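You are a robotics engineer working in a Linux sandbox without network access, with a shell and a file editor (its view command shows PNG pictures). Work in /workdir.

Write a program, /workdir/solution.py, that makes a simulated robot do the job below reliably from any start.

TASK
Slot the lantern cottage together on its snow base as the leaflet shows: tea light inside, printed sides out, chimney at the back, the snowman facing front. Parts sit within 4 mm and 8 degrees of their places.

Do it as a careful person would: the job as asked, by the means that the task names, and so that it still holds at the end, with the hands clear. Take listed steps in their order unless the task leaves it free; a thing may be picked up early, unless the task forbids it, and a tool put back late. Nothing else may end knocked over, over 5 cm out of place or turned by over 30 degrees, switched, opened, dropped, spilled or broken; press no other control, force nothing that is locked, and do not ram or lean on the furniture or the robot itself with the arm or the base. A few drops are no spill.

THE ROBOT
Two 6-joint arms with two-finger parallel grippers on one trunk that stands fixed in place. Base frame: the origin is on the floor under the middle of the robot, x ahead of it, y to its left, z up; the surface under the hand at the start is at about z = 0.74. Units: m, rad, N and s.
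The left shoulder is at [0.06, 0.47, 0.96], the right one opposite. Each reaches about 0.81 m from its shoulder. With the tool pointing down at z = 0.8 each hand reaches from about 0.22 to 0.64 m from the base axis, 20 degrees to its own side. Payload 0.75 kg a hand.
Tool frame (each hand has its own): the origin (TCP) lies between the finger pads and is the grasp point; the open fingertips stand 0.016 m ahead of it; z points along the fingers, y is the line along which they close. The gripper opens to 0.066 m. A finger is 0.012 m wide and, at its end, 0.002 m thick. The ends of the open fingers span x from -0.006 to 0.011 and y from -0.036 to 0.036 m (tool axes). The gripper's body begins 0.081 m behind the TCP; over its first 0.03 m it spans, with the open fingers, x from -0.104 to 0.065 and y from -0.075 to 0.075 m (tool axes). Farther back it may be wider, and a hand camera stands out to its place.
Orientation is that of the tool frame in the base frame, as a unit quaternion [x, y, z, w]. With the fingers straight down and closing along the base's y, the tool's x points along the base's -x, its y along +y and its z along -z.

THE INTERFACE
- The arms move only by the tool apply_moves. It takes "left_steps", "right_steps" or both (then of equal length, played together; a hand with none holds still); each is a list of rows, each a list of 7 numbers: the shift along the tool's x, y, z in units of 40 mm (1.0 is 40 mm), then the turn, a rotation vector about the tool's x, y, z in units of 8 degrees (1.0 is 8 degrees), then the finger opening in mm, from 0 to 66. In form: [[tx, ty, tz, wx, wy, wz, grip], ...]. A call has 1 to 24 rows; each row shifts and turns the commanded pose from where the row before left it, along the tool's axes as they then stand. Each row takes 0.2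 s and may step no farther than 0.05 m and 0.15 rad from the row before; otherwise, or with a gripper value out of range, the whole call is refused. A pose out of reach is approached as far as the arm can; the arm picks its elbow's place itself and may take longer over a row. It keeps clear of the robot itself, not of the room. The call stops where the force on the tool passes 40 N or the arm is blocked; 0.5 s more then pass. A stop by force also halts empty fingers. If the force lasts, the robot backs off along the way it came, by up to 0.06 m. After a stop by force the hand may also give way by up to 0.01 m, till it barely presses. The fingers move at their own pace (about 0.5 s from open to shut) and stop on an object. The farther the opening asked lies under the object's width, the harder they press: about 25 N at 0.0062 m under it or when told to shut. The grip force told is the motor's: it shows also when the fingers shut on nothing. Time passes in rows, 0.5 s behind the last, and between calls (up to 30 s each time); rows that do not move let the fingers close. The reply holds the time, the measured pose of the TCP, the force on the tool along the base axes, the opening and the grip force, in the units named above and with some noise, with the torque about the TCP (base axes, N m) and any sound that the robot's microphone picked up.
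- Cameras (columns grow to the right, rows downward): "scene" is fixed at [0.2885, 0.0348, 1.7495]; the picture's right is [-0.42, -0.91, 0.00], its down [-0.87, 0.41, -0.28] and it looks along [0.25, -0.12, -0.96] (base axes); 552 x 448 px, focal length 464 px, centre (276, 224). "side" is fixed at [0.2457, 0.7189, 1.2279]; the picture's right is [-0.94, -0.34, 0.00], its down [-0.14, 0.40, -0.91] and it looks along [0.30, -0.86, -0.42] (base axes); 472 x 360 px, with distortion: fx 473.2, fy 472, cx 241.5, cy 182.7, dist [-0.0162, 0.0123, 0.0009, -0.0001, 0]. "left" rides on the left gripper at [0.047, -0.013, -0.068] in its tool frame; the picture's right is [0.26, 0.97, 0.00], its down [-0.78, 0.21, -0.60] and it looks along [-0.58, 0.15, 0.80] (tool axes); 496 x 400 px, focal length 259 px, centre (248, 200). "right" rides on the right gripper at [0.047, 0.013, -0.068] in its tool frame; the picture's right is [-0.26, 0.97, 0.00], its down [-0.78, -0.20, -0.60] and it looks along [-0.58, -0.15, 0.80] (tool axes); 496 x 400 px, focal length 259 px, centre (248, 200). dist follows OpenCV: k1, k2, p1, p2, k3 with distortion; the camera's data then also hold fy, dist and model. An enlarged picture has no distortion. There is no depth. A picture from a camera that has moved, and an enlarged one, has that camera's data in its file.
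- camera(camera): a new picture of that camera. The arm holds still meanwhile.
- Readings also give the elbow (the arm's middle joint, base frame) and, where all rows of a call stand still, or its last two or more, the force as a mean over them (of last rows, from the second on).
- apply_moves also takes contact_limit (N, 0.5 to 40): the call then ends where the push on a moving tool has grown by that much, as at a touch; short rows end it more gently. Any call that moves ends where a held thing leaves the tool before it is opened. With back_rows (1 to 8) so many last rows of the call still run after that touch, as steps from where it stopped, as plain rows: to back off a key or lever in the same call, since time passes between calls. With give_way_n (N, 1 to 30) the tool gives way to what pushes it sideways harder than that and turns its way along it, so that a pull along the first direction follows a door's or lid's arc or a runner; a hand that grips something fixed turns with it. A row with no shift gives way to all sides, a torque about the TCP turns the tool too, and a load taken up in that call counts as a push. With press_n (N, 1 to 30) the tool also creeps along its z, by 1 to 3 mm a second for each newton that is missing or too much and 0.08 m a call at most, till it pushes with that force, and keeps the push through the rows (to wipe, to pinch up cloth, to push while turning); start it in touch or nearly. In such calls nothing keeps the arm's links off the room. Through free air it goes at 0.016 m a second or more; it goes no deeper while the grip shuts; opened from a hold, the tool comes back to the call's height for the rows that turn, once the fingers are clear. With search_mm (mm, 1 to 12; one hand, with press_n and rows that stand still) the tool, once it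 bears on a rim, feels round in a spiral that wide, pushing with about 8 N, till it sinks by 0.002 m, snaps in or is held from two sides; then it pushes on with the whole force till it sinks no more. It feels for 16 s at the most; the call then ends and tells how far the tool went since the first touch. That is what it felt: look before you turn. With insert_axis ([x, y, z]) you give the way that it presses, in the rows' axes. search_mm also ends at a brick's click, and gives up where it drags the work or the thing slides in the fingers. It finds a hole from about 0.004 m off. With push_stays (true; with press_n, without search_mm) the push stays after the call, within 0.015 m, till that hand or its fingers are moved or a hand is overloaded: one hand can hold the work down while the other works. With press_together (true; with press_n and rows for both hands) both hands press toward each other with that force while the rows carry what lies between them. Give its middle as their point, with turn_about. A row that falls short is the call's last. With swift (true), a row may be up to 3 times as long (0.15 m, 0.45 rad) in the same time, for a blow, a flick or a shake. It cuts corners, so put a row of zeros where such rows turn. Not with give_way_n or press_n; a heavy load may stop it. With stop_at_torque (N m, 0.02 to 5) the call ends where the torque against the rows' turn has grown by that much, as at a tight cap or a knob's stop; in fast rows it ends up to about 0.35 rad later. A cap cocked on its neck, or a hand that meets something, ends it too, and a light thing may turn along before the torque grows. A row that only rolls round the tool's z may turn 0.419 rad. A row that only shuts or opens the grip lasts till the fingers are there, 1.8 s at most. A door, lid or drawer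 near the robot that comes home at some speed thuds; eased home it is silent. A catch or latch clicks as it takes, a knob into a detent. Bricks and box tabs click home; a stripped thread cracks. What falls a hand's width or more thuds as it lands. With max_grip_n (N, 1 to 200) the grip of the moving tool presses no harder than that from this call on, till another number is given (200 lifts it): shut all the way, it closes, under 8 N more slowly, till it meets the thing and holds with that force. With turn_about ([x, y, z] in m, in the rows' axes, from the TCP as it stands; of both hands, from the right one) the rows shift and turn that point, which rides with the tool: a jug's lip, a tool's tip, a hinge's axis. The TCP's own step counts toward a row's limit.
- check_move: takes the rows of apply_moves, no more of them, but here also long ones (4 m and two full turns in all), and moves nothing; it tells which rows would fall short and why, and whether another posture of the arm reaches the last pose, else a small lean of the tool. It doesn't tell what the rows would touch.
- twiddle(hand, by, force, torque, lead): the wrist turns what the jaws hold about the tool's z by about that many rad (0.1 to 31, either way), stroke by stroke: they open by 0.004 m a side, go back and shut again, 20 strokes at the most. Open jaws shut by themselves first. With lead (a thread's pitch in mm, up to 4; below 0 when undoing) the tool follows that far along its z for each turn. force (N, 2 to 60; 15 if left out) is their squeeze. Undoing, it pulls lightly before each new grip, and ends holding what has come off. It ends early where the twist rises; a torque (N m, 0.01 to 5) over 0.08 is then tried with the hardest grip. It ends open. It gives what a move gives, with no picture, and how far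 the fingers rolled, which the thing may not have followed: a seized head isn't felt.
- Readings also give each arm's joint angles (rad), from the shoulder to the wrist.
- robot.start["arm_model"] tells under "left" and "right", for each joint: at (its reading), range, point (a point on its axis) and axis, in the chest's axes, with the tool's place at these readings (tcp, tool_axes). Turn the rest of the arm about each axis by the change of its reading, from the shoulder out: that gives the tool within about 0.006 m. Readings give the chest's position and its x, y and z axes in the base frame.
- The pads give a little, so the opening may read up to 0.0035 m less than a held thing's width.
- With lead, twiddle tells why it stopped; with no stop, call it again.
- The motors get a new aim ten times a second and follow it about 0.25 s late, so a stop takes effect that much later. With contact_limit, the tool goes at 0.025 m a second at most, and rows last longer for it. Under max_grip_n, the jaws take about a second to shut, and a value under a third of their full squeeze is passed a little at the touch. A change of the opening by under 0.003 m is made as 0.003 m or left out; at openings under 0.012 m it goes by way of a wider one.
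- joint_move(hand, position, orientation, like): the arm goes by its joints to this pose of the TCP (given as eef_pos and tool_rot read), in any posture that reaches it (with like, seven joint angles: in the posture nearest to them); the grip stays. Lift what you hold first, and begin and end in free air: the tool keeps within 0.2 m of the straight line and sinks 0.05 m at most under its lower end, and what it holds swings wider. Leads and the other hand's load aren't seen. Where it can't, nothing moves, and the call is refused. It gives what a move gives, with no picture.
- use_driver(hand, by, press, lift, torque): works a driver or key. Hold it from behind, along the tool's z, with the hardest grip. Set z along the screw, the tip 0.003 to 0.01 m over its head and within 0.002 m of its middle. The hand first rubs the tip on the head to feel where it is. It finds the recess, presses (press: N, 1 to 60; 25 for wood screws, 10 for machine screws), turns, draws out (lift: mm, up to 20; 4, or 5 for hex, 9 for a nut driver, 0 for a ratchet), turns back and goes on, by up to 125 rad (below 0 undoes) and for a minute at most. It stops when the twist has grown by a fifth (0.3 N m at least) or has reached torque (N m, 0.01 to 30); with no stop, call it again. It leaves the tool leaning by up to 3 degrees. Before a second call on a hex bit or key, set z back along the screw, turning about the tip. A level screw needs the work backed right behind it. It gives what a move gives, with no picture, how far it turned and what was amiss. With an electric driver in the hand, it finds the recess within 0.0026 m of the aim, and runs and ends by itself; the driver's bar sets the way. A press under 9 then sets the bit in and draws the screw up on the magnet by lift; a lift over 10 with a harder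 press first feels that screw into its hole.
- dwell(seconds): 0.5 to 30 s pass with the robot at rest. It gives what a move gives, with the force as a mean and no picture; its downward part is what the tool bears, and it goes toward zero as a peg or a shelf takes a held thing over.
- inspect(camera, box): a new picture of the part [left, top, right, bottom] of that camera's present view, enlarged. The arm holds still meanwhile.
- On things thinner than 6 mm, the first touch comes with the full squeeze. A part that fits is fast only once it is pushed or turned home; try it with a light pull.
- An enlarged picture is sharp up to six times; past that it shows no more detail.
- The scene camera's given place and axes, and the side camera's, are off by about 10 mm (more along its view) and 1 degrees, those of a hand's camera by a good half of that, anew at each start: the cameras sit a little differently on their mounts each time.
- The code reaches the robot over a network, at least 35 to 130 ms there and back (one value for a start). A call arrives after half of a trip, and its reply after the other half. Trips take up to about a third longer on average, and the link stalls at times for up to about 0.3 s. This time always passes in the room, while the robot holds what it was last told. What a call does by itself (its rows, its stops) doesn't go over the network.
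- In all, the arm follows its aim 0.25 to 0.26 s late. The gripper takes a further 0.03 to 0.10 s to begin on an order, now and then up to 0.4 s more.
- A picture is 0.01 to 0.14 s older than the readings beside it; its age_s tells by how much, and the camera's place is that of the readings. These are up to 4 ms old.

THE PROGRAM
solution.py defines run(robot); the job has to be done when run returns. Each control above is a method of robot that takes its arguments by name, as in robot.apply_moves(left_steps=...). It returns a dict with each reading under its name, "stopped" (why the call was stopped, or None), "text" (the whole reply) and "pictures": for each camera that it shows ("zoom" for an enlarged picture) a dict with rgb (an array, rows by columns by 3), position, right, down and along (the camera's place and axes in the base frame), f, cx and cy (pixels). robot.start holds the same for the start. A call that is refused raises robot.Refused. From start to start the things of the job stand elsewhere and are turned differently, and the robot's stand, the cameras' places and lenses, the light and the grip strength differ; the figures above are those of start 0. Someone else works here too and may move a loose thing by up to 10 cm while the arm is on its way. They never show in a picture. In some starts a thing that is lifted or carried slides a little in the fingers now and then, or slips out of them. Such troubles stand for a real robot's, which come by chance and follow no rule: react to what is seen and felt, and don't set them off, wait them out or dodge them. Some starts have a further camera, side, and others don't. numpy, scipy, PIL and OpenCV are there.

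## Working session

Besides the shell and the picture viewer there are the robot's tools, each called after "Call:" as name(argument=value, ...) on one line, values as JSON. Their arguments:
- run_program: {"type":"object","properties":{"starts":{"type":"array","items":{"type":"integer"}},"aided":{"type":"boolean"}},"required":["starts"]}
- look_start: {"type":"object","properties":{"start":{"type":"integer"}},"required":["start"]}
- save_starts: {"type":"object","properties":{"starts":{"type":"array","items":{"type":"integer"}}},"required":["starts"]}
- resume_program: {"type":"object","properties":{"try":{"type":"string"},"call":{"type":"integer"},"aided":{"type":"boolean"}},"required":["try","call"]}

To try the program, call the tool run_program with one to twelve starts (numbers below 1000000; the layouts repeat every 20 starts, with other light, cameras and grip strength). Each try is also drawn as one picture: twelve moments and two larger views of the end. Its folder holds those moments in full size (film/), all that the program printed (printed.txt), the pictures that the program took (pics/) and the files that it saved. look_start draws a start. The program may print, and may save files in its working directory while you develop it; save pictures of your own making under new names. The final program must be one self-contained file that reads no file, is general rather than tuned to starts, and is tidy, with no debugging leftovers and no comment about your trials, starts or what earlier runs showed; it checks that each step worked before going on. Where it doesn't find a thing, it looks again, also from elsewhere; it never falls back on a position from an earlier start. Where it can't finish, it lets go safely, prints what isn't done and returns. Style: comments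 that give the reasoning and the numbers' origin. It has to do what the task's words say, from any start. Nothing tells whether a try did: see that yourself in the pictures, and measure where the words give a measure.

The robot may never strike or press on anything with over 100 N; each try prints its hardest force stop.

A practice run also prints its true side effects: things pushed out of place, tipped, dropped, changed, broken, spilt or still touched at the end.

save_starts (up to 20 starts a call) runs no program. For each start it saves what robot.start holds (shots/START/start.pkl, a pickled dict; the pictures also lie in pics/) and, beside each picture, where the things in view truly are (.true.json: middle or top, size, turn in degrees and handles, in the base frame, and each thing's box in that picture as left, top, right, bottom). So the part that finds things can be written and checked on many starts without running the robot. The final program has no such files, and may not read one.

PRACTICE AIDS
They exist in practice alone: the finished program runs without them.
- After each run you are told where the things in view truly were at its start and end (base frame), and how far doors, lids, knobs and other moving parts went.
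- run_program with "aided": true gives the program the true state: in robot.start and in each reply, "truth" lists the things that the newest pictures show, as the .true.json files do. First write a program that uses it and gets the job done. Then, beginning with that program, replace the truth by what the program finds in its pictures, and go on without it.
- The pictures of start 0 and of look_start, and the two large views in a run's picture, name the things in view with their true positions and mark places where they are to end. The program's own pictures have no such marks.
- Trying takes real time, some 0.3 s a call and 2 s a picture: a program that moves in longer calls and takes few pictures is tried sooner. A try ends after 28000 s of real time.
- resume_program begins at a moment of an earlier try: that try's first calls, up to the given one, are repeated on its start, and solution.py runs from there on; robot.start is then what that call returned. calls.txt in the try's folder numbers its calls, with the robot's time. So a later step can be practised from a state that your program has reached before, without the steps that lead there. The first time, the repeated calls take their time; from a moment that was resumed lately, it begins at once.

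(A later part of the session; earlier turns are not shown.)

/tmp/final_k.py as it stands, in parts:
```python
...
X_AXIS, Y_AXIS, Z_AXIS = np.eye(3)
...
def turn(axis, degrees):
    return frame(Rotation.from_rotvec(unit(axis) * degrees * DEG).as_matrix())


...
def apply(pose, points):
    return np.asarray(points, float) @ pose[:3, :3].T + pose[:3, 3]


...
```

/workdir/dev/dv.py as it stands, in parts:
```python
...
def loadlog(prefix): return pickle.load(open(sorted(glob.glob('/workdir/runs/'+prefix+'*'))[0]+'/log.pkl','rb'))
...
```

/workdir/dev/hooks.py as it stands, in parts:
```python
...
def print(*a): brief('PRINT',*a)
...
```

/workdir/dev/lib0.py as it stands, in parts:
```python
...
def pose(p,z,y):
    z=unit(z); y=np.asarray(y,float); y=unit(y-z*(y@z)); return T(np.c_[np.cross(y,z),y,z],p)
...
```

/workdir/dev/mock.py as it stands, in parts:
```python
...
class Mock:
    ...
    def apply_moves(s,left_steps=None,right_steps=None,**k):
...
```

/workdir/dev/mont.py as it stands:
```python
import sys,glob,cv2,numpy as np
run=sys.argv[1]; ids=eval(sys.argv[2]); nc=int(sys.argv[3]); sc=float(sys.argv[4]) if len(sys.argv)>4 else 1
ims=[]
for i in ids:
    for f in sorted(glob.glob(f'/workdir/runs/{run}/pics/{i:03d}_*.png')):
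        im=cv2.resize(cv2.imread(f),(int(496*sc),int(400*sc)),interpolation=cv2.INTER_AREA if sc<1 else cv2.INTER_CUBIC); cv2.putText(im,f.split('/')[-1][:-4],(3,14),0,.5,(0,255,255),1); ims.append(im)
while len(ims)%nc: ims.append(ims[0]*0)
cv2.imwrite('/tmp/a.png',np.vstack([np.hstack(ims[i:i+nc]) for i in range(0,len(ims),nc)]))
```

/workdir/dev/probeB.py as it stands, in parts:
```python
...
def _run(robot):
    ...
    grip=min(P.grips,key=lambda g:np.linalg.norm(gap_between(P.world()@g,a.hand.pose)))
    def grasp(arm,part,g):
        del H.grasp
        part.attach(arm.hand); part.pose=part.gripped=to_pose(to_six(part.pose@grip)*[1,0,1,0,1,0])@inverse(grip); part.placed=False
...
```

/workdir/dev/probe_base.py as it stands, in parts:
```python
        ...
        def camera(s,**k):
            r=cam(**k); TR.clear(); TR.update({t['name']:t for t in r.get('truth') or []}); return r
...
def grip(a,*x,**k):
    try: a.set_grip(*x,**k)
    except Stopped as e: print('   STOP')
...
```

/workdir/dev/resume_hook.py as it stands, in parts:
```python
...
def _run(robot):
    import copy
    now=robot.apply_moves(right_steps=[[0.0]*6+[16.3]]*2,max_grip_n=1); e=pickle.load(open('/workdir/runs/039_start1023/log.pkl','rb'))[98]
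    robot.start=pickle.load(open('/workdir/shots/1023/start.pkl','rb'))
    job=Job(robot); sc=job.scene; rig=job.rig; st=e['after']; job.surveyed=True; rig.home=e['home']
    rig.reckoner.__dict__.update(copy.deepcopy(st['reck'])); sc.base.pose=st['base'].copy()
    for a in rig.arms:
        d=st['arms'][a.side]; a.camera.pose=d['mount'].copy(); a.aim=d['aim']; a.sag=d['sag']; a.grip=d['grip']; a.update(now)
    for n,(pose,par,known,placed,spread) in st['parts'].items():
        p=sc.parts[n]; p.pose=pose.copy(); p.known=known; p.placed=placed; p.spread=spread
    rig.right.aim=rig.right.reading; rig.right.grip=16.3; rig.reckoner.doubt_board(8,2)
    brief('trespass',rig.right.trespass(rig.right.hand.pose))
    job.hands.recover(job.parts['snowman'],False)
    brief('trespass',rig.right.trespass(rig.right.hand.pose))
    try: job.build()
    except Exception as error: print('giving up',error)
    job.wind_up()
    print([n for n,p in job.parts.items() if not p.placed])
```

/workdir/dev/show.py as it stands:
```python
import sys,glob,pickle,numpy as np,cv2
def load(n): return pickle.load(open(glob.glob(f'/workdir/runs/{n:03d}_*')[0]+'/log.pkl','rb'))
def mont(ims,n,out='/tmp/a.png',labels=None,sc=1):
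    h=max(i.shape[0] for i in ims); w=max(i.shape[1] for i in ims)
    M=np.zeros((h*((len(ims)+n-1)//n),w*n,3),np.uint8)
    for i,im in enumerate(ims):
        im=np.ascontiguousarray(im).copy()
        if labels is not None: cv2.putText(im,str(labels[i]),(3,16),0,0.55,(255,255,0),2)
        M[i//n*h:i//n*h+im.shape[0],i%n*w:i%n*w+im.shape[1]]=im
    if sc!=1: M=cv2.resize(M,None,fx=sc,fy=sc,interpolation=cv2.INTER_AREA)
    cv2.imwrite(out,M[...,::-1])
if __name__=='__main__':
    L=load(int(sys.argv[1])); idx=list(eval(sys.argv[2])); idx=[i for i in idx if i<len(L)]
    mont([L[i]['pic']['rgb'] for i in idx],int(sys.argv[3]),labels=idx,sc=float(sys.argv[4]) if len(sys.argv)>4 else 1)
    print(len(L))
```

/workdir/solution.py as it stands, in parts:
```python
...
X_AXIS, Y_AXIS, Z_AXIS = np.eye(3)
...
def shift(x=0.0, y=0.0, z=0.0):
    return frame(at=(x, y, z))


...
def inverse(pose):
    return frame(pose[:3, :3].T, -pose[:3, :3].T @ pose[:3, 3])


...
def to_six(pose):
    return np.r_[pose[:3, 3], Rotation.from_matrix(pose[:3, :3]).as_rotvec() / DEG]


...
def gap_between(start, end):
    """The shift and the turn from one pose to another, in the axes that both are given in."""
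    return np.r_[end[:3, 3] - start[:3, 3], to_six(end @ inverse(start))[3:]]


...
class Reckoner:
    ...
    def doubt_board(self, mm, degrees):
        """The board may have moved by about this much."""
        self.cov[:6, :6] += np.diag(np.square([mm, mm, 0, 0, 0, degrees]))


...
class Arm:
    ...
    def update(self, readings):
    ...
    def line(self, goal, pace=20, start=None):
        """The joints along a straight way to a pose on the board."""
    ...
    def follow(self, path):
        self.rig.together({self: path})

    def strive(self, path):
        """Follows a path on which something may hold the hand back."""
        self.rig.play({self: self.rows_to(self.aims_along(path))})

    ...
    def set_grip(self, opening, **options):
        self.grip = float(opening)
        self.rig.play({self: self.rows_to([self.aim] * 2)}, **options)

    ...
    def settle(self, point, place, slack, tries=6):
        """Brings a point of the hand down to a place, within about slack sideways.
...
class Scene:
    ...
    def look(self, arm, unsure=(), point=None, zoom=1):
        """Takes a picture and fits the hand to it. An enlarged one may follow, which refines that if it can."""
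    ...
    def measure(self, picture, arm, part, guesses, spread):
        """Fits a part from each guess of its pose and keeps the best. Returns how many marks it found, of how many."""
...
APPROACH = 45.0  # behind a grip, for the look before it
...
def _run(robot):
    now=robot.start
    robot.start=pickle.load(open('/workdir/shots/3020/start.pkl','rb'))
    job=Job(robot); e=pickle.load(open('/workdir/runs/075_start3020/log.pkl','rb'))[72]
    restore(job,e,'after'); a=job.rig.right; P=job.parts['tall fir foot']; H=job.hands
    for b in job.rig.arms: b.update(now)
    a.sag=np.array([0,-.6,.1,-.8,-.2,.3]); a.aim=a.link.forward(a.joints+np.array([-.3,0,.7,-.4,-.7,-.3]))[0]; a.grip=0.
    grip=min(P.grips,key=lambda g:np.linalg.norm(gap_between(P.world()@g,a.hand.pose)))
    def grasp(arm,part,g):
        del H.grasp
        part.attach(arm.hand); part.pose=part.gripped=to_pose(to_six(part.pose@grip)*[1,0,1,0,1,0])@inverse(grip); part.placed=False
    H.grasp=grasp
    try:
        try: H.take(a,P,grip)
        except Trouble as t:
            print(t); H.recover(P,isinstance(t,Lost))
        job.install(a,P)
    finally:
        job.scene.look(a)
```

```bash
cd /workdir; python3 dev/mont.py 077_start3020 "[324,342,409,417]" 2; python3 - <<'E'
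exec(open('/workdir/dev/dv.py').read())
for run,idx in (('075_start3020',range(66,80)),('077_start3020',range(15))):
    L=loadlog(run)
    for i in idx:
        e=L[i]; T={t['name']:t for t in e['truth'] or []}
        f,t,b=T.get('tall fir foot'),T.get('tall fir top'),T.get('blue project board')
        if f and b:
            R=turn(Z_AXIS,-(b['yaw']+90))
            print(run[:3],i,e['call'],apply(R,(np.array(f['centre'])-b['centre'])*1000),round(f['yaw']-b['yaw'],1),f['tilt'],'board tilt',b['tilt'], t and apply(R,(np.array(t['centre'])-b['centre'])*1000))
E
grep -n "def board_shape" -A22 dev/p3*.py; grep -n "^RACKS" -A8 dev/p3*.py
```

```text
075 66 251 [ 101. -185.   35.] 0.0 0 board tilt 0 [ 101. -280.   50.]
075 67 251 [ 101. -185.   35.] 0.0 0 board tilt 0 [ 101. -280.   50.]
075 70 268 [  98.77 -185.75   35.  ] 0.0 0 board tilt 0 [  98.12 -280.76   50.  ]
075 71 269 [  98.77 -185.75   35.  ] 0.0 0 board tilt 0 [  98.12 -280.76   50.  ]
075 72 271 [  98.77 -185.75   35.  ] 0.0 0 board tilt 0 [  98.12 -280.76   50.  ]
075 73 286 [  99.21 -183.3    56.  ] 0.0 8 board tilt 9 [  89.86 -277.47   72.  ]
075 74 287 [  99.21 -183.3    57.  ] 0.0 8 board tilt 9 [  89.86 -277.47   73.  ]
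075 75 288 [  99.21 -183.3    57.  ] 0.0 8 board tilt 9 [  89.86 -277.47   74.  ]
075 76 294 [ 103. -185.   42.] 0.0 3 board tilt 4 [  95. -279.   56.]
075 77 295 [ 103. -185.   43.] 0.0 3 board tilt 4 [  95. -280.   57.]
075 78 296 [ 103. -186.   42.] 0.0 3 board tilt 4 [  95. -280.   56.]
075 79 301 [  94.77 -185.68   60.  ] 0.0 12 board tilt 13 [  84.13 -279.51   73.  ]
077 0 12 [ 103. -185.   35.] -1.0 1 board tilt 0 [  96. -280.   50.]
077 1 29 [ 102.27 -186.24   35.  ] -1.0 1 board tilt 0 [  93.93 -281.4    50.  ]
077 2 41 [ 102.54 -185.53   35.  ] -1.0 1 board tilt 0 [  94.86 -280.86   50.  ]
077 3 58 [ 104.81 -184.77   35.  ] -1.0 1 board tilt 0 [  97.8  -280.27   50.  ]
077 4 71 [ 103.82 -184.82   36.  ] -1.0 1 board tilt 0 [  95.8  -280.37   50.  ]
077 5 80 [ 101.87 -185.92   35.  ] -1.0 1 board tilt 0 [  97.85 -281.26   50.  ]
077 6 85 [ 101.87 -185.92   35.  ] -1.0 1 board tilt 0 [  97.85 -281.26   50.  ]
077 7 88 [ 101.87 -185.92   35.  ] -1.0 1 board tilt 0 [  97.85 -281.26   50.  ]
077 8 88 [ 101.87 -185.92   35.  ] -1.0 1 board tilt 0 [  97.85 -281.26   50.  ]
077 9 90 [ 101.87 -185.92   35.  ] -1.0 1 board tilt 0 [  97.85 -281.26   50.  ]
077 10 90 [ 101.87 -185.92   35.  ] -1.0 1 board tilt 0 [  97.85 -281.26   50.  ]
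077 11 92 [ 101.87 -185.92   35.  ] -1.0 1 board tilt 0 [  97.85 -281.26   50.  ]
077 12 99 [ 101.87 -185.92   35.  ] -1.0 1 board tilt 0 [  97.85 -281.26   50.  ]
077 13 99 [ 101.87 -185.92   35.  ] -1.0 1 board tilt 0 [  97.85 -281.26   50.  ]
077 14 100 [ 101.87 -185.92   35.  ] -1.0 1 board tilt 0 [  97.85 -281.26   50.  ]
95:def board_shape():
96-    shape = block(*(BOARD_HIGH - BOARD_LOW), TABLE_Z, 0, HARDBOARD, *(BOARD_HIGH + BOARD_LOW) / 2, top=BLUE)
97-    for i, j in ((-1, -1), (-1, 1), (1, -1), (1, 1)):  # the corner blocks that hold the base
98-        shape.add(block(4.2, 22.4, 0, 8.2, TAN, i * 78.1, j * 116))
99-        shape.add(block(18.2, 4.2, 0, 8.2, TAN, i * 66.9, j * 125.1))
100-    for x, y, width in RACKS.values():
101-        shape.add(holder((15.6, width + 13.7), (SLOT_WIDTH, width + SLOT_PLAY), 0, RACK_TOP, 3, TAN, x, y))
102-    return shape.add(holder((19.8, 19.8), (11.8, 11.8), 0, RACK_TOP, 3, TAN, *CHIMNEY_RACK))
103-
104-
105-def base_shape():
106-    shape, mouths = Shape(), []
107-    for name, (x, y, yaw) in SLOTS.items():
108-        size = (SLOT_WIDTH, RACKS[name][2] + SLOT_PLAY)[::-1 if yaw % 180 else 1]
109-        mouths.append(sink_slot(shape, *size, BASE_TOP, BASE_TOP - 10, (200, 200, 203), DARK, x, y))
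110-    return shape.prism(rect(150, 244, 0), rect(150, 244, BASE_TOP), GREY, top=WHITE, holes=mouths)
111-
112-
113-def ring_shape():
114-    shape = Shape().face(circle(19, BASE_TOP + 0.1, RING_X), DARK)  # it lies in the tea light's shadow
115-    ring = [circle(r, BASE_TOP + z, RING_X) for r, z in ((22.4, 0), (22.4, 4), (19.5, 4), (19, 3.5), (19, 0))]
116-    for outer, inner in zip(ring, ring[1:]):
117-        shape.band(outer, inner, GOLD)
21:RACKS = {"door gable": (80, 180, 56), "back gable": (80, 285, 44), "right wall": (0, 190, 36),
22-         "left wall": (0, 285, 36), "tall fir foot": (80, -185, 20), "short fir foot": (0, -185, 20),
23-         "tall fir top": (80, -280, 54), "short fir top": (0, -280, 46), "snowman": (-90, -280, 16),
24-         "fence": (-90, -190, 40)}
25-
26-# The base's slots (x, y) and the turn that brings the print, which faces front in the rack, outside.
27-SLOTS = {"door gable": (-6.5, 0, 0), "back gable": (56.5, 0, 180), "right wall": (25, -40.5, 90),
28-         "left wall": (25, 40.5, -90), "tall fir foot": (25, 88, 0), "short fir foot": (15, -88, 0),
29-         "snowman": (-52, -55, 0), "fence": (-55, 60, 0)}
```

View /tmp/a.png

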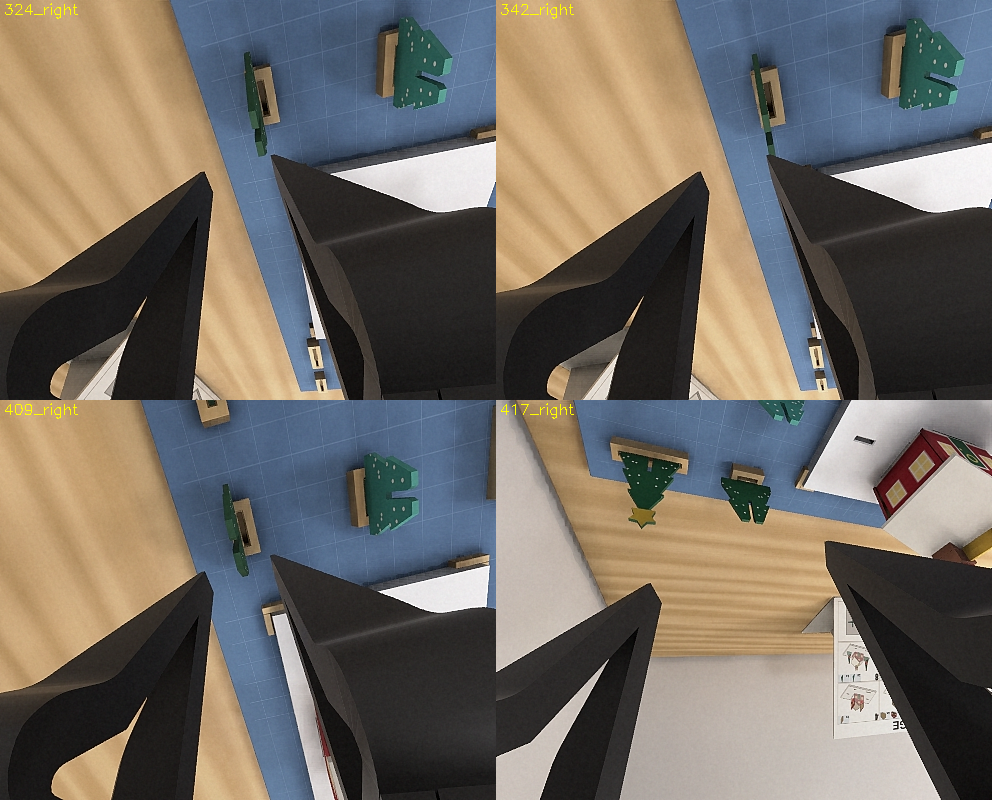

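```bash
cd /workdir; python3 - <<'E'
s=open('dev/probeB.py').read()
head=s[:s.index("    def grasp(arm,part,g):")]
open('dev/probeB_head.py','w').write(head)
open('dev/probeC.py','w').write(head+'''    sc=job.scene
    def see(tag):
        a.grip=25; a.follow(a.line(P.rack@grip@shift(z=-APPROACH),10))
        job.rig.reckoner.doubt_board(3,1)
        pic=sc.look(a,[P]); P.pose=P.rack
        r=sc.measure(pic,a,P,[P.rack@shift(x) for x in (0,4,-4)],[3,1,1,.3,3,2])
        T={t['name']:t for t in TRUTH[0]}
        f,t=T.get(P.name),T.get('short fir foot')
        builtins.print(tag,r,to_six(inverse(P.rack)@P.pose),'true',f and t and (np.array(f['centre'])-t['centre'])*1000,f and (f['yaw'],f['tilt']),t and t['yaw'])
    def knock(x,z=0):
        goal=P.rack@shift(x,0,z)@grip
        a.follow(a.line(goal,10)); a.settle(np.zeros(3),goal[:3,3],.7,3)
        h=a.hand.pose.copy()
        try: a.set_grip(0)
        except Stopped: pass
        builtins.print('  shut at',(inverse(P.rack)@h)[:3,3],'defl',gap_between(h,a.hand.pose),a.force)
        try: a.set_grip(25)
        except Stopped: a.set_grip(25)
    a.set_grip(25); see('first')
    for x in (0,-2,-4,-6):
        knock(x); see(x)
        if abs(to_six(inverse(P.rack)@P.pose)[0])<1.2: break
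''')
E
cat dev/p[1-9]_*.py dev/hooks.py dev/probeC.py > solution.py; python3 -c "import solution"
```

```text
(no output)
```

Call:
resume_program(try="075_start3020", call=273, aided=true)

```text
start 3020: the program ran to its end; ended at 571 s after 33 calls; force stops 0; side effects: none; picture: runs/078_start3020/film.png
truly, at the start (base frame, m): back gable middle [0.65, 0.245, 0.807], turned -90.0 degrees; door gable middle [0.65, 0.14, 0.807], turned -90.0 degrees; side wall middle [0.57, 0.245, 0.788], turned -90.0 degrees; side wall middle [0.57, 0.15, 0.788], turned -90.0 degrees; tall fir foot middle [0.65, -0.225, 0.786], turned -90.0 degrees; tall fir top middle [0.65, -0.32, 0.801], turned -90.0 degrees; short fir foot middle [0.57, -0.225, 0.78], turned -90.0 degrees; short fir top middle [0.57, -0.32, 0.791], turned -90.0 degrees; picket fence middle [0.48, -0.23, 0.774], turned -90.0 degrees; snowman middle [0.48, -0.32, 0.783], turned -90.0 degrees; battery tea light middle [0.45, 0.127, 0.767], turned 114.0 degrees; snowy roof middle [0.441, 0.217, 0.775], turned 172.0 degrees; chimney middle [0.445, -0.11, 0.768], turned -90.0 degrees; folded red t-shirt middle [0.545, 0.656, 0.771], turned -89.0 degrees; blue project board middle [0.55, -0.04, 0.751], turned -90.0 degrees; folded red t-shirt middle [0.555, 0.66, 0.75], turned -91.0 degrees
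truly, at the end (base frame, m): back gable middle [0.49, -0.248, 0.809], turned 88.0 degrees; door gable middle [0.427, -0.245, 0.809], turned -92.0 degrees; side wall middle [0.46, -0.207, 0.79], turned 178.0 degrees; tall fir foot middle [0.512, -0.434, 0.786], turned -93.0 degrees; tall fir top middle [0.502, -0.528, 0.801], turned -92.0 degrees; short fir foot middle [0.428, -0.431, 0.78], turned -92.0 degrees; short fir top middle [0.423, -0.526, 0.791], turned -92.0 degrees; picket fence middle [0.338, -0.433, 0.774], turned -92.0 degrees; snowman middle [0.335, -0.523, 0.783], turned -92.0 degrees; snowy roof middle [0.458, -0.246, 0.849], turned -92.0 degrees; chimney middle [0.482, -0.247, 0.885], turned -2.0 degrees; snow base middle [0.434, -0.246, 0.759], turned -92.0 degrees; blue project board middle [0.414, -0.245, 0.751], turned -92.0 degrees; leaflet middle [0.832, 0.033, 0.873], turned -87.0 degrees
first (28, 33) [ 3.9 -0.1 -0.  -0.   0.7 -0.7] true [84.  1.  6.] (-91.0, 1) -90.0
  shut at [-2.1 -1.3 49.6] defl [ 2.7 -0.7  0.7  0.  -0.4 -0.3] [-6.4 -0.5  1. ]
0 (37, 40) [ 4.2  0.  -0.  -0.   0.3 -0.9] true [84.  0.  6.] (-91.0, 1) -90.0
  shut at [-2.   0.8 51.2] defl [ 1.4 -1.   0.6  0.  -0.3 -0.2] [-2.9 -0.2  2.8]
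-2 (38, 39) [ 4.2  0.1 -0.1  0.   0.3 -1. ] true [85. -1.  6.] (-91.0, 1) -90.0
  shut at [-4.3  0.3 52.6] defl [ 2.7 -1.1 -0.3  0.  -0.4 -0.4] [-3.2 -1.7  0.8]
-4 (40, 40) [ 4.1 -0.1  0.  -0.   0.3 -0.8] true [84. -2.  6.] (-92.0, 1) -91.0
  shut at [-6.3 -0.  51.4] defl [ 3.  -1.9  0.5  0.1 -0.3 -0.4] [ 0.  -0.6  1.5]
-6 (39, 42) [ 4.1  0.1  0.  -0.   0.3 -0.9] true [84. -3.  6.] (-93.0, 1) -92.0

{'apply_moves': 68, 'camera': 5} placed 7 real 82 cpu 8 sim 571 calls 33 pics 5
```

```bash
cd /workdir; python3 - <<'E'
head=open('dev/probeB_head.py').read()
open('dev/probeC.py','w').write(head+'''    sc=job.scene
    def truth(tag):
        r=robot.camera(camera='right')
        T={t['name']:t for t in TRUTH[0]}
        f,t=T.get(P.name),T.get('short fir foot')
        builtins.print(tag,'hand',gap_between(start,a.hand.pose),a.force,'true',f and t and (np.array(f['centre'])-t['centre'])*1000,f and (f['yaw'],f['tilt']),t and (t['yaw'],t['tilt']))
    start=a.hand.pose.copy()
    def go(pose,pace=5):
        try: a.strive(a.line(pose,pace))
        except Stopped as e: builtins.print('stop')
    pivot=P.rack
    for tag,m in (('tilt-',turn(Y_AXIS,-18)),('tilt+',turn(Y_AXIS,18)),('twist+',turn(Z_AXIS,20)),('twist-',turn(Z_AXIS,-20)),('rock',turn(X_AXIS,15)),('rock-',turn(X_AXIS,-15))):
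        go(shift(z=8)@pivot@m@inverse(pivot)@start); truth(tag)
        go(shift(z=22)@start); truth('   lift')
        if a.load<8: break
        go(start)
''')
E
cat dev/p[1-9]_*.py dev/hooks.py dev/probeC.py > solution.py; python3 -c "import solution"
```

```text
(no output)
```

Call:
resume_program(try="075_start3020", call=273, aided=true)

```text
start 3020: the program ran to its end; ended at 555 s after 30 calls; force stops 0; side effects: lc fir foot is still touched; picture: runs/079_start3020/film.png
truly, at the start (base frame, m): back gable middle [0.65, 0.245, 0.807], turned -90.0 degrees; door gable middle [0.65, 0.14, 0.807], turned -90.0 degrees; side wall middle [0.57, 0.245, 0.788], turned -90.0 degrees; side wall middle [0.57, 0.15, 0.788], turned -90.0 degrees; tall fir foot middle [0.65, -0.225, 0.786], turned -90.0 degrees; tall fir top middle [0.65, -0.32, 0.801], turned -90.0 degrees; short fir foot middle [0.57, -0.225, 0.78], turned -90.0 degrees; short fir top middle [0.57, -0.32, 0.791], turned -90.0 degrees; picket fence middle [0.48, -0.23, 0.774], turned -90.0 degrees; snowman middle [0.48, -0.32, 0.783], turned -90.0 degrees; battery tea light middle [0.45, 0.127, 0.767], turned 114.0 degrees; snowy roof middle [0.441, 0.217, 0.775], turned 172.0 degrees; chimney middle [0.445, -0.11, 0.768], turned -90.0 degrees; folded red t-shirt middle [0.545, 0.656, 0.771], turned -89.0 degrees; blue project board middle [0.55, -0.04, 0.751], turned -90.0 degrees; folded red t-shirt middle [0.555, 0.66, 0.75], turned -91.0 degrees
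truly, at the end (base frame, m): back gable middle [0.502, -0.25, 0.809], turned 89.0 degrees; door gable middle [0.439, -0.249, 0.809], turned -90.0 degrees; side wall middle [0.471, -0.21, 0.79], turned 179.0 degrees; tall fir foot middle [0.528, -0.435, 0.787], turned -91.0 degrees; tall fir top middle [0.523, -0.53, 0.801], turned -91.0 degrees; short fir foot middle [0.444, -0.434, 0.78], turned -91.0 degrees; short fir top middle [0.444, -0.529, 0.792], turned -91.0 degrees; picket fence middle [0.354, -0.438, 0.774], turned -91.0 degrees; snowman middle [0.353, -0.528, 0.783], turned -91.0 degrees; snowy roof middle [0.47, -0.25, 0.849], turned -91.0 degrees; chimney middle [0.493, -0.25, 0.885], turned -1.0 degrees; snow base middle [0.446, -0.25, 0.759], turned -91.0 degrees; blue project board middle [0.426, -0.249, 0.751], turned -91.0 degrees; leaflet middle [0.832, 0.033, 0.873], turned -87.0 degrees
tilt- hand [-16.6  -3.4   5.7  -0.2 -17.1  -1.4] [12.9 -1.2 -6.4] true [84. -1.  9.] (-92.0, 2) (-91.0, 2)
   lift hand [-7.  -0.5 12.4 -0.4  1.9 -0.7] [-10.9  -0.5  -9.7] true [84.  0. 12.] (-91.0, 3) (-90.0, 4)
tilt+ hand [11.7 -0.1  0.2 -0.7 19.2 -0.4] [-18.2  -2.1  -3. ] true [85.  1.  6.] (-90.0, 1) (-89.0, 0)
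   lift hand [-4.9 -3.   8.8 -0.7  2.  -0.9] [ 14.3   0.4 -14.1] true [84.  0. 10.] (-91.0, 2) (-90.0, 2)
twist+ hand [-5.1 -3.8  1.5 -0.2  1.7 15.6] [ 7.6  0.5 -5.2] true [84. -1.  6.] (-91.0, 1) (-90.0, 0)
   lift hand [-7.8 -3.5  5.8 -0.7  2.5 -1. ] [  3.4   0.4 -16.5] true [84. -1.  9.] (-91.0, 1) (-90.0, 1)
twist- hand [ -5.2  -3.4   3.7  -1.2   1.3 -16.9] [ -7.7  -3.1 -11.3] true [84.  0.  7.] (-91.0, 1) (-90.0, 0)
   lift hand [-7.2 -3.7  7.1 -0.7  2.4 -1.1] [  6.5   0.1 -15.6] true [84.  0.  8.] (-91.0, 1) (-90.0, 2)
rock hand [-5.4 -7.2  2.7 14.5  1.8 -0.4] [-10.7   2.5  -0.7] true [84. -1.  6.] (-91.0, 1) (-90.0, 0)
   lift hand [-6.8 -3.8  7.6 -0.6  2.6 -1.1] [  1.2  -1.1 -16.3] true [84. -1.  8.] (-91.0, 1) (-90.0, 2)
rock- hand [ -4.6  -1.1   3.4 -15.6   1.6  -1.8] [-12.8  -6.   -1.3] true [84.  0.  7.] (-91.0, 2) (-90.0, 0)
   lift hand [-6.9 -3.9  8.2 -1.1  2.2 -1. ] [ 10.7  -0.3 -14.7] true [84.  0.  9.] (-91.0, 1) (-90.0, 1)

{'apply_moves': 108, 'camera': 14} placed 7 real 124 cpu 1 sim 554 calls 30 pics 0
```

```bash
cd /workdir; for r in runs/06[5-9]*2007 runs/07[0-3]*2007; do echo "== $r"; cut -c1-210 $r/printed.txt | head -24; done 2>/dev/null | head -130
```

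```text
== runs/066_start2007
[  5.7  20.9 113.9 -16.6  48.5 106.9] [ -39.  -336.2   62.9] [-0.  -0.2 -1. ]
gripped [0. 0. 0. 0. 0. 0.] F [1.2, 0.5, 6.1] T [-0.14, 0.26, 0.17] op 2.3 short [ 434. -475.  791.] -87.0 0 snowm [ 341. -475.  783.] -90.0 0 blue  [ 413. -195.  751.] -90.0 0 snowy [ 458. -196.  849.] -91.0 0
drawn [-8.5 -0.1 20.4  0.5  1.8 -0.5] F [ -0.2   0.5 -14.8] T [0.0, -0.05, 0.18] op 2.7 short [ 424. -477.  811.] -87.0 3 snowm [ 331. -475.  803.] -91.0 2 blue  [ 407. -198.  762.] -91.0 2 snowy [ 451. -195.  
13 [-6.5 -3.3  6.9  0.1  1.4 -0.6] F [-5.1 -2.2 -7.2] T [0.11, -0.01, 0.16] op 2.7 short [ 427. -480.  796.] -87.0 1 snowm [ 334. -478.  788.] -91.0 1 blue  [ 408. -200.  754.] -91.0 0 snowy [ 451. -199.  852.]
sink [-6.8 -4.4  4.2  0.1  1.5 -0.9] F [-2.7 -2.8 -8.3] T [0.01, 0.29, 0.16] op 2.7 short [ 426. -481.  794.] -87.0 1 snowm [ 332. -480.  786.] -91.0 2 blue  [ 407. -201.  753.] -91.0 0 snowy [ 449. -200.  850.
sink [-7.4 -5.3  1.6 -0.1  1.9 -0.9] F [-3.7 -1.9 -5.5] T [0.23, -0.85, 0.4] op 2.7 short [ 426. -482.  791.] -87.0 1 snowm [ 333. -481.  783.] -91.0 1 blue  [ 406. -201.  751.] -91.0 0 snowy [ 448. -201.  849.
sink [-6.1 -5.4  1.3 -0.3  2.1 -0.9] F [-9.8 -2.7  0.1] T [0.1, -0.16, 0.2] op 2.7 short [ 427. -482.  791.] -87.0 1 snowm [ 333. -481.  783.] -91.0 0 blue  [ 407. -201.  751.] -91.0 0 snowy [ 451. -202.  849.]
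sink [-6.3 -6.5  0.5 -0.5  2.5 -0. ] F [-3.9 -0.8  6.1] T [-0.2, -0.2, 0.17] op 2.3 short [ 427. -482.  791.] -87.0 1 snowm [ 334. -481.  783.] -91.0 0 blue  [ 408. -202.  751.] -91.0 0 snowy [ 452. -202.  849.
the move was stopped: stopped in row 1 (right hand): the force on the tool passed its limit at 40 N (the readings are from after the stop); the commanded pose is now the measured one
sink [-7.2 -6.6  0.6 -0.6  2.8  0.5] F [ 0.3 -0.9 -4.4] T [0.3, -0.54, 0.23] op 2.7 short [ 426. -483.  791.] -87.0 1 snowm [ 332. -482.  783.] -91.0 0 blue  [ 407. -202.  751.] -91.0 0 snowy [ 450. -203.  849.
sink [-7.6 -7.2  0.3 -0.7  2.8  0.7] F [-7.1  0.3  9.3] T [-0.19, -0.16, 0.14] op 2.3 short [ 425. -483.  791.] -87.0 2 snowm [ 332. -482.  783.] -91.0 0 blue  [ 407. -203.  751.] -91.0 0 snowy [ 450. -203.  84
the move was stopped: stopped in row 1 (right hand): the force on the tool passed its limit at 40 N (the readings are from after the stop); the commanded pose is now the measured one
sink [-8.1 -7.5  0.4 -0.5  3.3  0.7] F [1.6 1.4 6.2] T [-0.02, 0.07, 0.0] op 2.3 short [ 425. -484.  791.] -87.0 2 snowm [ 331. -482.  783.] -91.0 0 blue  [ 406. -203.  751.] -91.0 0 snowy [ 451. -203.  849.] -
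relax [-8.4 -7.6  0.8 -0.5  3.4  1.1] F [ 5.6 -0.1 -6.7] T [-0.04, 0.16, 0.09] op 2.3 short [ 424. -484.  791.] -87.0 1 snowm [ 330. -482.  783.] -91.0 2 blue  [ 406. -203.  751.] -91.0 0 snowy [ 450. -204.  84
open [-8.  -7.8  0.7 -0.5  3.2  1.2] F [-0.6  1.  -1.4] T [-0.1, 0.12, -0.01] op 14.8 short [ 424. -484.  791.] -87.0 1 snowm [ 331. -483.  783.] -91.0 0 blue  [ 406. -204.  751.] -91.0 0 snowy [ 450. -204.  84
off [-8.2 -8.2 51.  -0.5  2.7  1.4] F [-0.6 -0.8 -5.1] T [-0.02, -0.23, 0.03] op 14.8 short [ 424. -484.  791.] -87.0 1 snowm [ 331. -483.  783.] -91.0 0 blue  [ 406. -204.  751.] -91.0 0 snowy [ 450. -204.  84
off [-8.2 -8.2 51.  -0.5  2.7  1.4] F [-0.6 -0.8 -5.1] T [-0.02, -0.23, 0.03] op 14.8 short [ 424. -484.  791.] -87.0 1 snowm [ 331. -483.  783.] -91.0 0 blue  [ 406. -204.  751.] -91.0 0 snowy [ 450. -204.  84
== runs/067_start2007
gripped hand [ 3.1  3.3 62.1] yaw 1.2 F [1.2 0.5 6.1] op 2.3 plate (array([ 434., -475.,  791.]), -87.0, 0) ref (array([ 413., -195.,  751.]), -90.0)
open hand [ 1.9  1.6 61.3] yaw -1.3 F [ 2.1  0.2 -2.1] op 24.6 plate (array([ 431., -475.,  791.]), -90.0, 0) ref (array([ 413., -195.,  751.]), -90.0)
at 0 hand [-0.7  3.2 62.3] yaw -3.7 F [-4.3 -1.   1.7] op 24.6 plate (array([ 431., -475.,  791.]), -90.0, 0) ref (array([ 413., -195.,  751.]), -90.0)
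  shut hand [ 0.1  3.  61.8] yaw -3.0 F [-7.  -1.3  3.3] op 2.3 plate (array([ 431., -475.,  792.]), -91.0, 0) ref (array([ 413., -195.,  751.]), -90.0)
  open hand [ 0.2  2.7 61.7] yaw -4.6 F [ 5.2  1.1 -1.2] op 25.4 plate (array([ 431., -475.,  791.]), -91.0, 0) ref (array([ 413., -195.,  751.]), -90.0)
== runs/068_start2007
open hand [ 2.3  2.5 61.4] yaw -0.0 F [2.3 1.1 2.2] op 24.6 plate (array([ 434., -475.,  791.]), -87.0, 1) ref (array([ 413., -195.,  751.]), -90.0)
[[0.0, 1.0, 0.0], [0.97, -0.0, -0.26], [-0.26, 0.0, -0.97]]
+0 at -0.1 yaw -0.2 defl [ 1.3 -0.4 -0.3  0.1 -0.1  1.1] F [2.9 0.  6.6] plate -87.0 -87.0 -91.0 [-2.  0.] [-6.  1.] board [-2.  1.] 
+1 at +1.7 yaw 0.2 defl [-0.7  0.2 -0.8 -0.1  0.2 -0. ] F [-6.5 -0.7  2.7] plate -91.0 -91.0 -91.0 [1. 1.] [-3.  1.] board [0. 0.] 
-1 at -1.2 yaw -0.6 defl [ 0.5 -0.2  0.2 -0.1 -0.  -0.1] F [-5.  -1.4  0.3] plate -91.0 -91.0 -91.0 [2. 0.] [ 2. -1.] board [0. 0.] 
+2 at +2.2 yaw -0.2 defl [-0.4  0.1 -1.   0.   0.3  0.2] F [-4.8  0.2  3.7] plate -91.0 -91.0 -91.0 [2. 0.] [1. 0.] board [0. 0.] 
-2 at -2.5 yaw -0.1 defl [ 1.6  0.1 -0.1  0.  -0.4  0. ] F [-1.4  0.2  1.8] plate -91.0 -91.0 -91.0 [-1.  1.] [-1.  0.] board [0. 0.] 
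+2 at +1.5 yaw -0.3 defl [ 0.1 -0.4 -0.1 -0.1 -0.   0.1] F [-1.1  0.8  4.7] plate -91.0 -91.0 -91.0 [2. 0.] [1. 0.] board [0. 0.] 
-2 at -2.0 yaw -0.3 defl [ 0.9 -0.8 -0.7 -0.1 -0.5  0.1] F [-0.2  0.5  0.6] plate -91.0 -91.0 -91.0 [-1.  1.] [2. 1.] board [0. 0.] 
+3 at +3.0 yaw -0.1 defl [-0.2 -0.2 -0.3 -0.   0.   0. ] F [-4.1 -0.2  4.6] plate -91.0 -91.0 -91.0 [-1. -1.] [-2.  0.] board [0. 0.] 
-3 at -2.7 yaw 0.7 defl [ 1.8 -0.4  1.1 -0.1 -0.3 -0.2] F [-3.8 -0.4  0.7] plate -91.0 -90.0 -91.0 [-1.  1.] [0. 0.] board [0. 0.] 
+3 at +2.9 yaw -0.2 defl [-0.3 -0.1 -0.2 -0.   0.2  0.3] F [-8.5  0.2  3.7] plate -91.0 -91.0 -91.0 [1. 0.] [-1.  1.] board [0. 0.] 
-3 at -2.3 yaw -0.4 defl [ 1.4 -0.   0.2  0.  -0.3  0.1] F [-2.1 -0.6  0.3] plate -91.0 -91.0 -91.0 [-1.  1.] [-1.  0.] board [0. 0.] 
+4 at +3.9 yaw -0.1 defl [-1.3 -0.1 -0.2 -0.   0.4  0.2] F [-8.6 -1.3  5.6] plate -91.0 -91.0 -91.0 [2. 0.] [1. 1.] board [0. 0.] 
-4 at -4.6 yaw 0.0 defl [ 2.5  1.   0.8  0.1 -0.4 -0.1] F [-2.4 -0.4  1.2] plate -91.0 -91.0 -91.0 [-2.  1.] [-1.  0.] board [-1.  0.] 
== runs/069_start2007
begin hand [ 3.1  3.3 62. ] yaw 1.1 F [1.2 0.5 6.1] op 2.3 plate (array([ 434., -475.,  791.]), -87.0, 0) ref (array([ 413., -195.,  751.]), -90.0)
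draw_out False hand [-5.3  2.7 82. ] F [  1.4  -0.2 -16.3] op 2.7
lower True hand [-3.3 -2.6 62.6] F [2.4 1.3 2.1] op 2.3
short fir top: the short fir top sticks in its slot
the move was stopped: stopped in row 1 (right hand): the force on the tool passed its limit at 47 N (the readings are from after the stop); the commanded pose is now the measured one
free None hand [  2.4  -3.8 122.4] F [-0.7 -0.3 -5.1] op 16.4
free None hand [  3.   -3.8 123.3] F [ 2.2  0.9 -4.2] op 16.4
twist -0.63 [-0.6 -1.6  9.5]
draw_out True hand [ 1.7 -2.6 91. ] F [ 0.3 -0.1 -5.1] op 2.3
lower True hand [ 25.3 191.8 102.2] F [-7.1 -3.8  0.3] op 2.3
lower False hand [ 28.5 193.5  93.2] F [-5.7 -3.7 10.3] op 2.3
lower True hand [ 28.2 194.2  76.3] F [-12.2  -5.6  11.2] op 2.3
twist -0.17 [-0.5 -0.3  5.9]
end hand [ 14.7 189.5 122.3] yaw 90.3 F [-0.4  0.3 -5. ] op 15.2 plate (array([ 448., -291.,  802.]), 180.0, 0) ref (array([ 414., -202.,  751.]), -91.0)
True
== runs/070_start2007
begin F [1.2 0.5 6.1] op 2.3 ('snowm', array([ 341., -475.,  783.]), -90.0, 0) ('short', array([ 434., -475.,  791.]), -87.0, 0) ('blue ', array([ 413., -195.,  751.]), -90.0, 0)
open F [2.3 1.1 2.2] op 24.6 ('snowm', array([ 341., -475.,  783.]), -90.0, 0) ('short', array([ 434., -475.,  791.]), -87.0, 1) ('blue ', array([ 413., -195.,  751.]), -90.0, 0)
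[-0.6 -0.6 -0.5  0.2 -0.1 -1.2]
shut F [3.1 0.8 7.1] op 2.7 ('snowm', array([ 340., -475.,  783.]), -90.0, 0) ('short', array([ 433., -475.,  791.]), -87.0, 1) ('blue ', array([ 412., -195.,  751.]), -90.0, 0)
[ 0.1  0.  -0.2  0.1  0.1  0.8]
open F [1.1 0.  1.9] op 24.6 ('snowm', array([ 340., -475.,  783.]), -90.0, 0) ('short', array([ 430., -475.,  791.]), -90.0, 0) ('blue ', array([ 412., -195.,  751.]), -90.0, 0)
[-0.3 -0.1 -0.5  0.3  0.1  0.1]
shut F [-3.7  0.8  3.7] op 2.3 ('snowm', array([ 340., -475.,  783.]), -90.0, 0) ('short', array([ 431., -475.,  791.]), -91.0, 2) ('blue ', array([ 412., -195.,  751.]), -90.0, 0)
[-1.1  0.1 -0.3 -0.3  0.2 -0.2]
open F [-1.4  0.6  1.8] op 25.4 ('snowm', array([ 340., -475.,  783.]), -90.0, 0) ('short', array([ 428., -475.,  791.]), -90.0, 4) ('blue ', array([ 412., -195.,  751.]), -90.0, 0)
[-1.1  0.3 -0.5 -0.2  0.2 -0.3]
shut F [-0.2  0.8  5.4] op 2.3 ('snowm', array([ 340., -475.,  783.]), -90.0, 0) ('short', array([ 431., -475.,  791.]), -90.0, 1) ('blue ', array([ 412., -195.,  751.]), -90.0, 0)
[-0.1 -0.3 -0.1 -0.1 -0.  -0.1]
== runs/071_start2007
begin hand [ 3.1  3.3 62. ] yaw 1.1 F [1.2 0.5 6.1] op 2.3 plate (array([ 434., -475.,  791.]), -87.0, 0) ref (array([ 413., -195.,  751.]), -90.0)
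[-5.3  2.7 81.7] F [  2.7  -0.3 -16.7] op 2.7 ('snowm', array([ 331., -475.,  803.]), -91.0, 3) ('short', array([ 425., -478.,  811.]), -87.0, 2) ('blue ', array([ 407., -199.,  762.]), -91.0, 2)
[-2.9 -1.2 68.7] F [-4.2 -3.4 -6.9] op 2.7 ('snowm', array([ 333., -480.,  788.]), -91.0, 1) ('short', array([ 427., -481.,  796.]), -87.0, 1) ('blue ', array([ 407., -201.,  754.]), -91.0, 0)
[-2.8 -2.5 63.1] F [-6.2 -2.5 -0.7] op 2.7 ('snowm', array([ 334., -481.,  783.]), -91.0, 0) ('short', array([ 427., -482.,  791.]), -87.0, 1) ('blue ', array([ 406., -201.,  751.]), -91.0, 0)
[-3.  -2.9 62.6] F [1.5 1.  0.2] op 2.7 ('snowm', array([ 334., -481.,  783.]), -91.0, 0) ('short', array([ 427., -482.,  791.]), -87.0, 1) ('blue ', array([ 407., -202.,  751.]), -91.0, 0)
the short fir top sticks in its slot
[-3.6 -3.5 62.5] F [-2.4  0.9  3.2] op 2.7 ('snowm', array([ 333., -482.,  783.]), -91.0, 0) ('short', array([ 426., -483.,  791.]), -87.0, 1) ('blue ', array([ 406., -202.,  751.]), -91.0, 0)
Traceback (most recent call last):
  File "solution.py", line 2347, in run
    a.relax()
    ~~~~~~~^^
  File "solution.py", line 995, in relax
    self.aim_at([self.joints + self.sag] * 2)
    ~~~~~~~~~~~^^^^^^^^^^^^^^^^^^^^^^^^^^^^^^
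  File "solution.py", line 936, in aim_at
    self.rig.play({self: self.rows_to([self.link.forward(joints)[0] for joints in postures])})
    ~~~~~~~~~~~~~^^^^^^^^^^^^^^^^^^^^^^^^^^^^^^^^^^^^^^^^^^^^^^^^^^^^^^^^^^^^^^^^^^^^^^^^^^^^^
  File "solution.py", line 2342, in play2
    try: play(*x,**k)
         ~~~~^^^^^^^^
```

```bash
cd /workdir; python3 - <<'E'
head=open('dev/probeB_head.py').read().replace("a.grip=0.","a.grip=25.")
open('dev/probeD_head.py','w').write(head+'''    sc=job.scene; start=a.hand.pose.copy()
    def truth(tag):
        r=robot.camera(camera='right')
        T={t['name']:t for t in TRUTH[0]}
        f,t=T.get(P.name),T.get('short fir foot')
        d=(np.array(f['centre'])-t['centre'])*1000
        builtins.print(tag,'hand',gap_between(start,a.hand.pose),a.force,'op %.1f'%a.opening,a.ff,'true',d,(f['yaw'],f['tilt']),t['yaw'],'t',r['t'])
        return d[0]>83
    def shut(n=1,**k):
        r=robot.apply_moves(right_steps=[[0]*6+[0]]*n,**k); a.update(r); a.grip=0.
    def opn(w=25,**k):
        r=robot.apply_moves(right_steps=[[0]*6+[w]]*2,**k); a.update(r); a.grip=w
''')
open('dev/probeD.py','w').write(open('dev/probeD_head.py').read()+'''    truth('begin')
    for k in range(3):
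        shut(2); 
        if truth('normal'): break
        opn()
''')
E
cat dev/p[1-9]_*.py dev/hooks.py dev/probeD.py > solution.py; python3 -c "import solution"
```

```text
(no output)
```

Call:
resume_program(try="075_start3020", call=272, aided=true)

```text
start 3020: the program ran to its end; ended at 518 s after 4 calls; force stops 0; side effects: none; picture: runs/080_start3020/film.png
truly, at the start (base frame, m): back gable middle [0.65, 0.245, 0.807], turned -90.0 degrees; door gable middle [0.65, 0.14, 0.807], turned -90.0 degrees; side wall middle [0.57, 0.245, 0.788], turned -90.0 degrees; side wall middle [0.57, 0.15, 0.788], turned -90.0 degrees; tall fir foot middle [0.65, -0.225, 0.786], turned -90.0 degrees; tall fir top middle [0.65, -0.32, 0.801], turned -90.0 degrees; short fir foot middle [0.57, -0.225, 0.78], turned -90.0 degrees; short fir top middle [0.57, -0.32, 0.791], turned -90.0 degrees; picket fence middle [0.48, -0.23, 0.774], turned -90.0 degrees; snowman middle [0.48, -0.32, 0.783], turned -90.0 degrees; battery tea light middle [0.45, 0.127, 0.767], turned 114.0 degrees; snowy roof middle [0.441, 0.217, 0.775], turned 172.0 degrees; chimney middle [0.445, -0.11, 0.768], turned -90.0 degrees; folded red t-shirt middle [0.545, 0.656, 0.771], turned -89.0 degrees; blue project board middle [0.55, -0.04, 0.751], turned -90.0 degrees; folded red t-shirt middle [0.555, 0.66, 0.75], turned -91.0 degrees
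truly, at the end (base frame, m): back gable middle [0.507, -0.243, 0.809], turned 90.0 degrees; door gable middle [0.444, -0.244, 0.809], turned -89.0 degrees; side wall middle [0.475, -0.203, 0.79], turned -179.0 degrees; side wall middle [0.476, -0.284, 0.79], turned 1.0 degrees; tall fir foot middle [0.532, -0.428, 0.786], turned -89.0 degrees; tall fir top middle [0.533, -0.523, 0.801], turned -89.0 degrees; short fir foot middle [0.452, -0.429, 0.78], turned -89.0 degrees; short fir top middle [0.453, -0.524, 0.791], turned -89.0 degrees; picket fence middle [0.362, -0.435, 0.774], turned -90.0 degrees; snowman middle [0.363, -0.525, 0.783], turned -89.0 degrees; battery tea light middle [0.475, -0.244, 0.781], turned 69.0 degrees; snowy roof middle [0.474, -0.243, 0.849], turned -89.0 degrees; chimney middle [0.498, -0.243, 0.885], turned 0.0 degrees; snow base middle [0.45, -0.244, 0.759], turned -90.0 degrees; blue project board middle [0.43, -0.244, 0.751], turned -89.0 degrees; leaflet middle [0.832, 0.033, 0.873], turned -87.0 degrees
c1 EXC KeyError('t')
{'camera': 2} placed 7 real 6 cpu 1 sim 0 calls 1 pics 0
```

```bash
cd /workdir; sed -i "s/,'t',r\['t'\])/)/" dev/probeD_head.py dev/probeD.py; cat dev/p[1-9]_*.py dev/hooks.py dev/probeD.py > solution.py; python3 -c "import solution"
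```

```text
(no output)
```

Call:
resume_program(try="075_start3020", call=272, aided=true)

```text
start 3020: the program ran to its end; ended at 524 s after 10 calls; force stops 0; side effects: none; picture: runs/081_start3020/film.png
truly, at the start (base frame, m): back gable middle [0.65, 0.245, 0.807], turned -90.0 degrees; door gable middle [0.65, 0.14, 0.807], turned -90.0 degrees; side wall middle [0.57, 0.245, 0.788], turned -90.0 degrees; side wall middle [0.57, 0.15, 0.788], turned -90.0 degrees; tall fir foot middle [0.65, -0.225, 0.786], turned -90.0 degrees; tall fir top middle [0.65, -0.32, 0.801], turned -90.0 degrees; short fir foot middle [0.57, -0.225, 0.78], turned -90.0 degrees; short fir top middle [0.57, -0.32, 0.791], turned -90.0 degrees; picket fence middle [0.48, -0.23, 0.774], turned -90.0 degrees; snowman middle [0.48, -0.32, 0.783], turned -90.0 degrees; battery tea light middle [0.45, 0.127, 0.767], turned 114.0 degrees; snowy roof middle [0.441, 0.217, 0.775], turned 172.0 degrees; chimney middle [0.445, -0.11, 0.768], turned -90.0 degrees; folded red t-shirt middle [0.545, 0.656, 0.771], turned -89.0 degrees; blue project board middle [0.55, -0.04, 0.751], turned -90.0 degrees; folded red t-shirt middle [0.555, 0.66, 0.75], turned -91.0 degrees
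truly, at the end (base frame, m): back gable middle [0.507, -0.243, 0.809], turned 90.0 degrees; door gable middle [0.444, -0.244, 0.809], turned -89.0 degrees; side wall middle [0.475, -0.203, 0.79], turned -179.0 degrees; tall fir foot middle [0.532, -0.428, 0.786], turned -89.0 degrees; tall fir top middle [0.533, -0.523, 0.801], turned -89.0 degrees; short fir foot middle [0.452, -0.429, 0.78], turned -89.0 degrees; short fir top middle [0.453, -0.524, 0.791], turned -89.0 degrees; picket fence middle [0.362, -0.435, 0.774], turned -90.0 degrees; snowman middle [0.363, -0.525, 0.783], turned -89.0 degrees; snowy roof middle [0.474, -0.243, 0.849], turned -89.0 degrees; chimney middle [0.498, -0.243, 0.885], turned 0.0 degrees; snow base middle [0.45, -0.244, 0.759], turned -90.0 degrees; blue project board middle [0.43, -0.244, 0.751], turned -89.0 degrees; leaflet middle [0.832, 0.033, 0.873], turned -87.0 degrees
begin hand [0. 0. 0. 0. 0. 0.] [1.3 0.  2.4] op 24.9 0.1 true [80.  1.  6.] (-89.0, 0) -89.0
normal hand [-0.3 -0.3 -1.4  0.2 -0.1  0.1] [2.2 0.4 6.5] op 2.3 28.9 true [81.  1.  6.] (-90.0, 1) -89.0
normal hand [-0.4 -0.5 -2.3  0.3 -0.1  0.3] [-2.  -0.3  2.9] op 2.3 28.6 true [80.  1.  6.] (-89.0, 0) -89.0
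normal hand [-0.7 -1.1 -2.8  0.2 -0.1  0.3] [1.9 0.7 5.1] op 2.3 29.0 true [80.  1.  6.] (-89.0, 0) -89.0

{'camera': 4, 'apply_moves': 8} placed 7 real 13 cpu 0 sim 523 calls 10 pics 0
```

```bash
cd /workdir; python3 - <<'E'
open('dev/probeD.py','w').write(open('dev/probeD_head.py').read()+'''    def to(*ws,**k):
        h=a.hand.pose.copy(); t=NOW[0]
        r=robot.apply_moves(right_steps=[[0]*6+[w] for w in ws],**k); a.update(r); a.grip=float(ws[-1])
        return gap_between(h,a.hand.pose),NOW[0]-t
    for ws in ((5,),(0,),(25,),(4,),(0,),(25,),(3.2,),(0,),(25,),(1,),(0,),(25,),(0,0),(25,),(4,0),(25,),(4,4,0),(25,)):
        g,t=to(*ws); builtins.print(ws,'%.1f s'%t,'op %.1f'%a.opening,a.ff,g)
    rng=np.random.default_rng(0); res={}
    for k in range(12):
        goal=P.rack@shift(rng.uniform(-2,2))@grip
        a.grip=25.; a.follow(a.line(goal@shift(z=-12),10)); a.follow(a.line(goal,10))
        for ws in ((0,0),(4,4,0),(0,0),(4,4,0))[::1 if k%2 else -1]:
            g,t=to(*ws); res.setdefault(ws,[]).append(np.r_[g,a.force]); to(25)
    truth('end')
    for ws,v in res.items(): builtins.print(ws,np.mean(v,0).round(2).tolist(),np.std(v,0).round(2).tolist())
''')
E
cat dev/p[1-9]_*.py dev/hooks.py dev/probeD.py > solution.py; python3 -c "import solution"
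```

```text
(no output)
```

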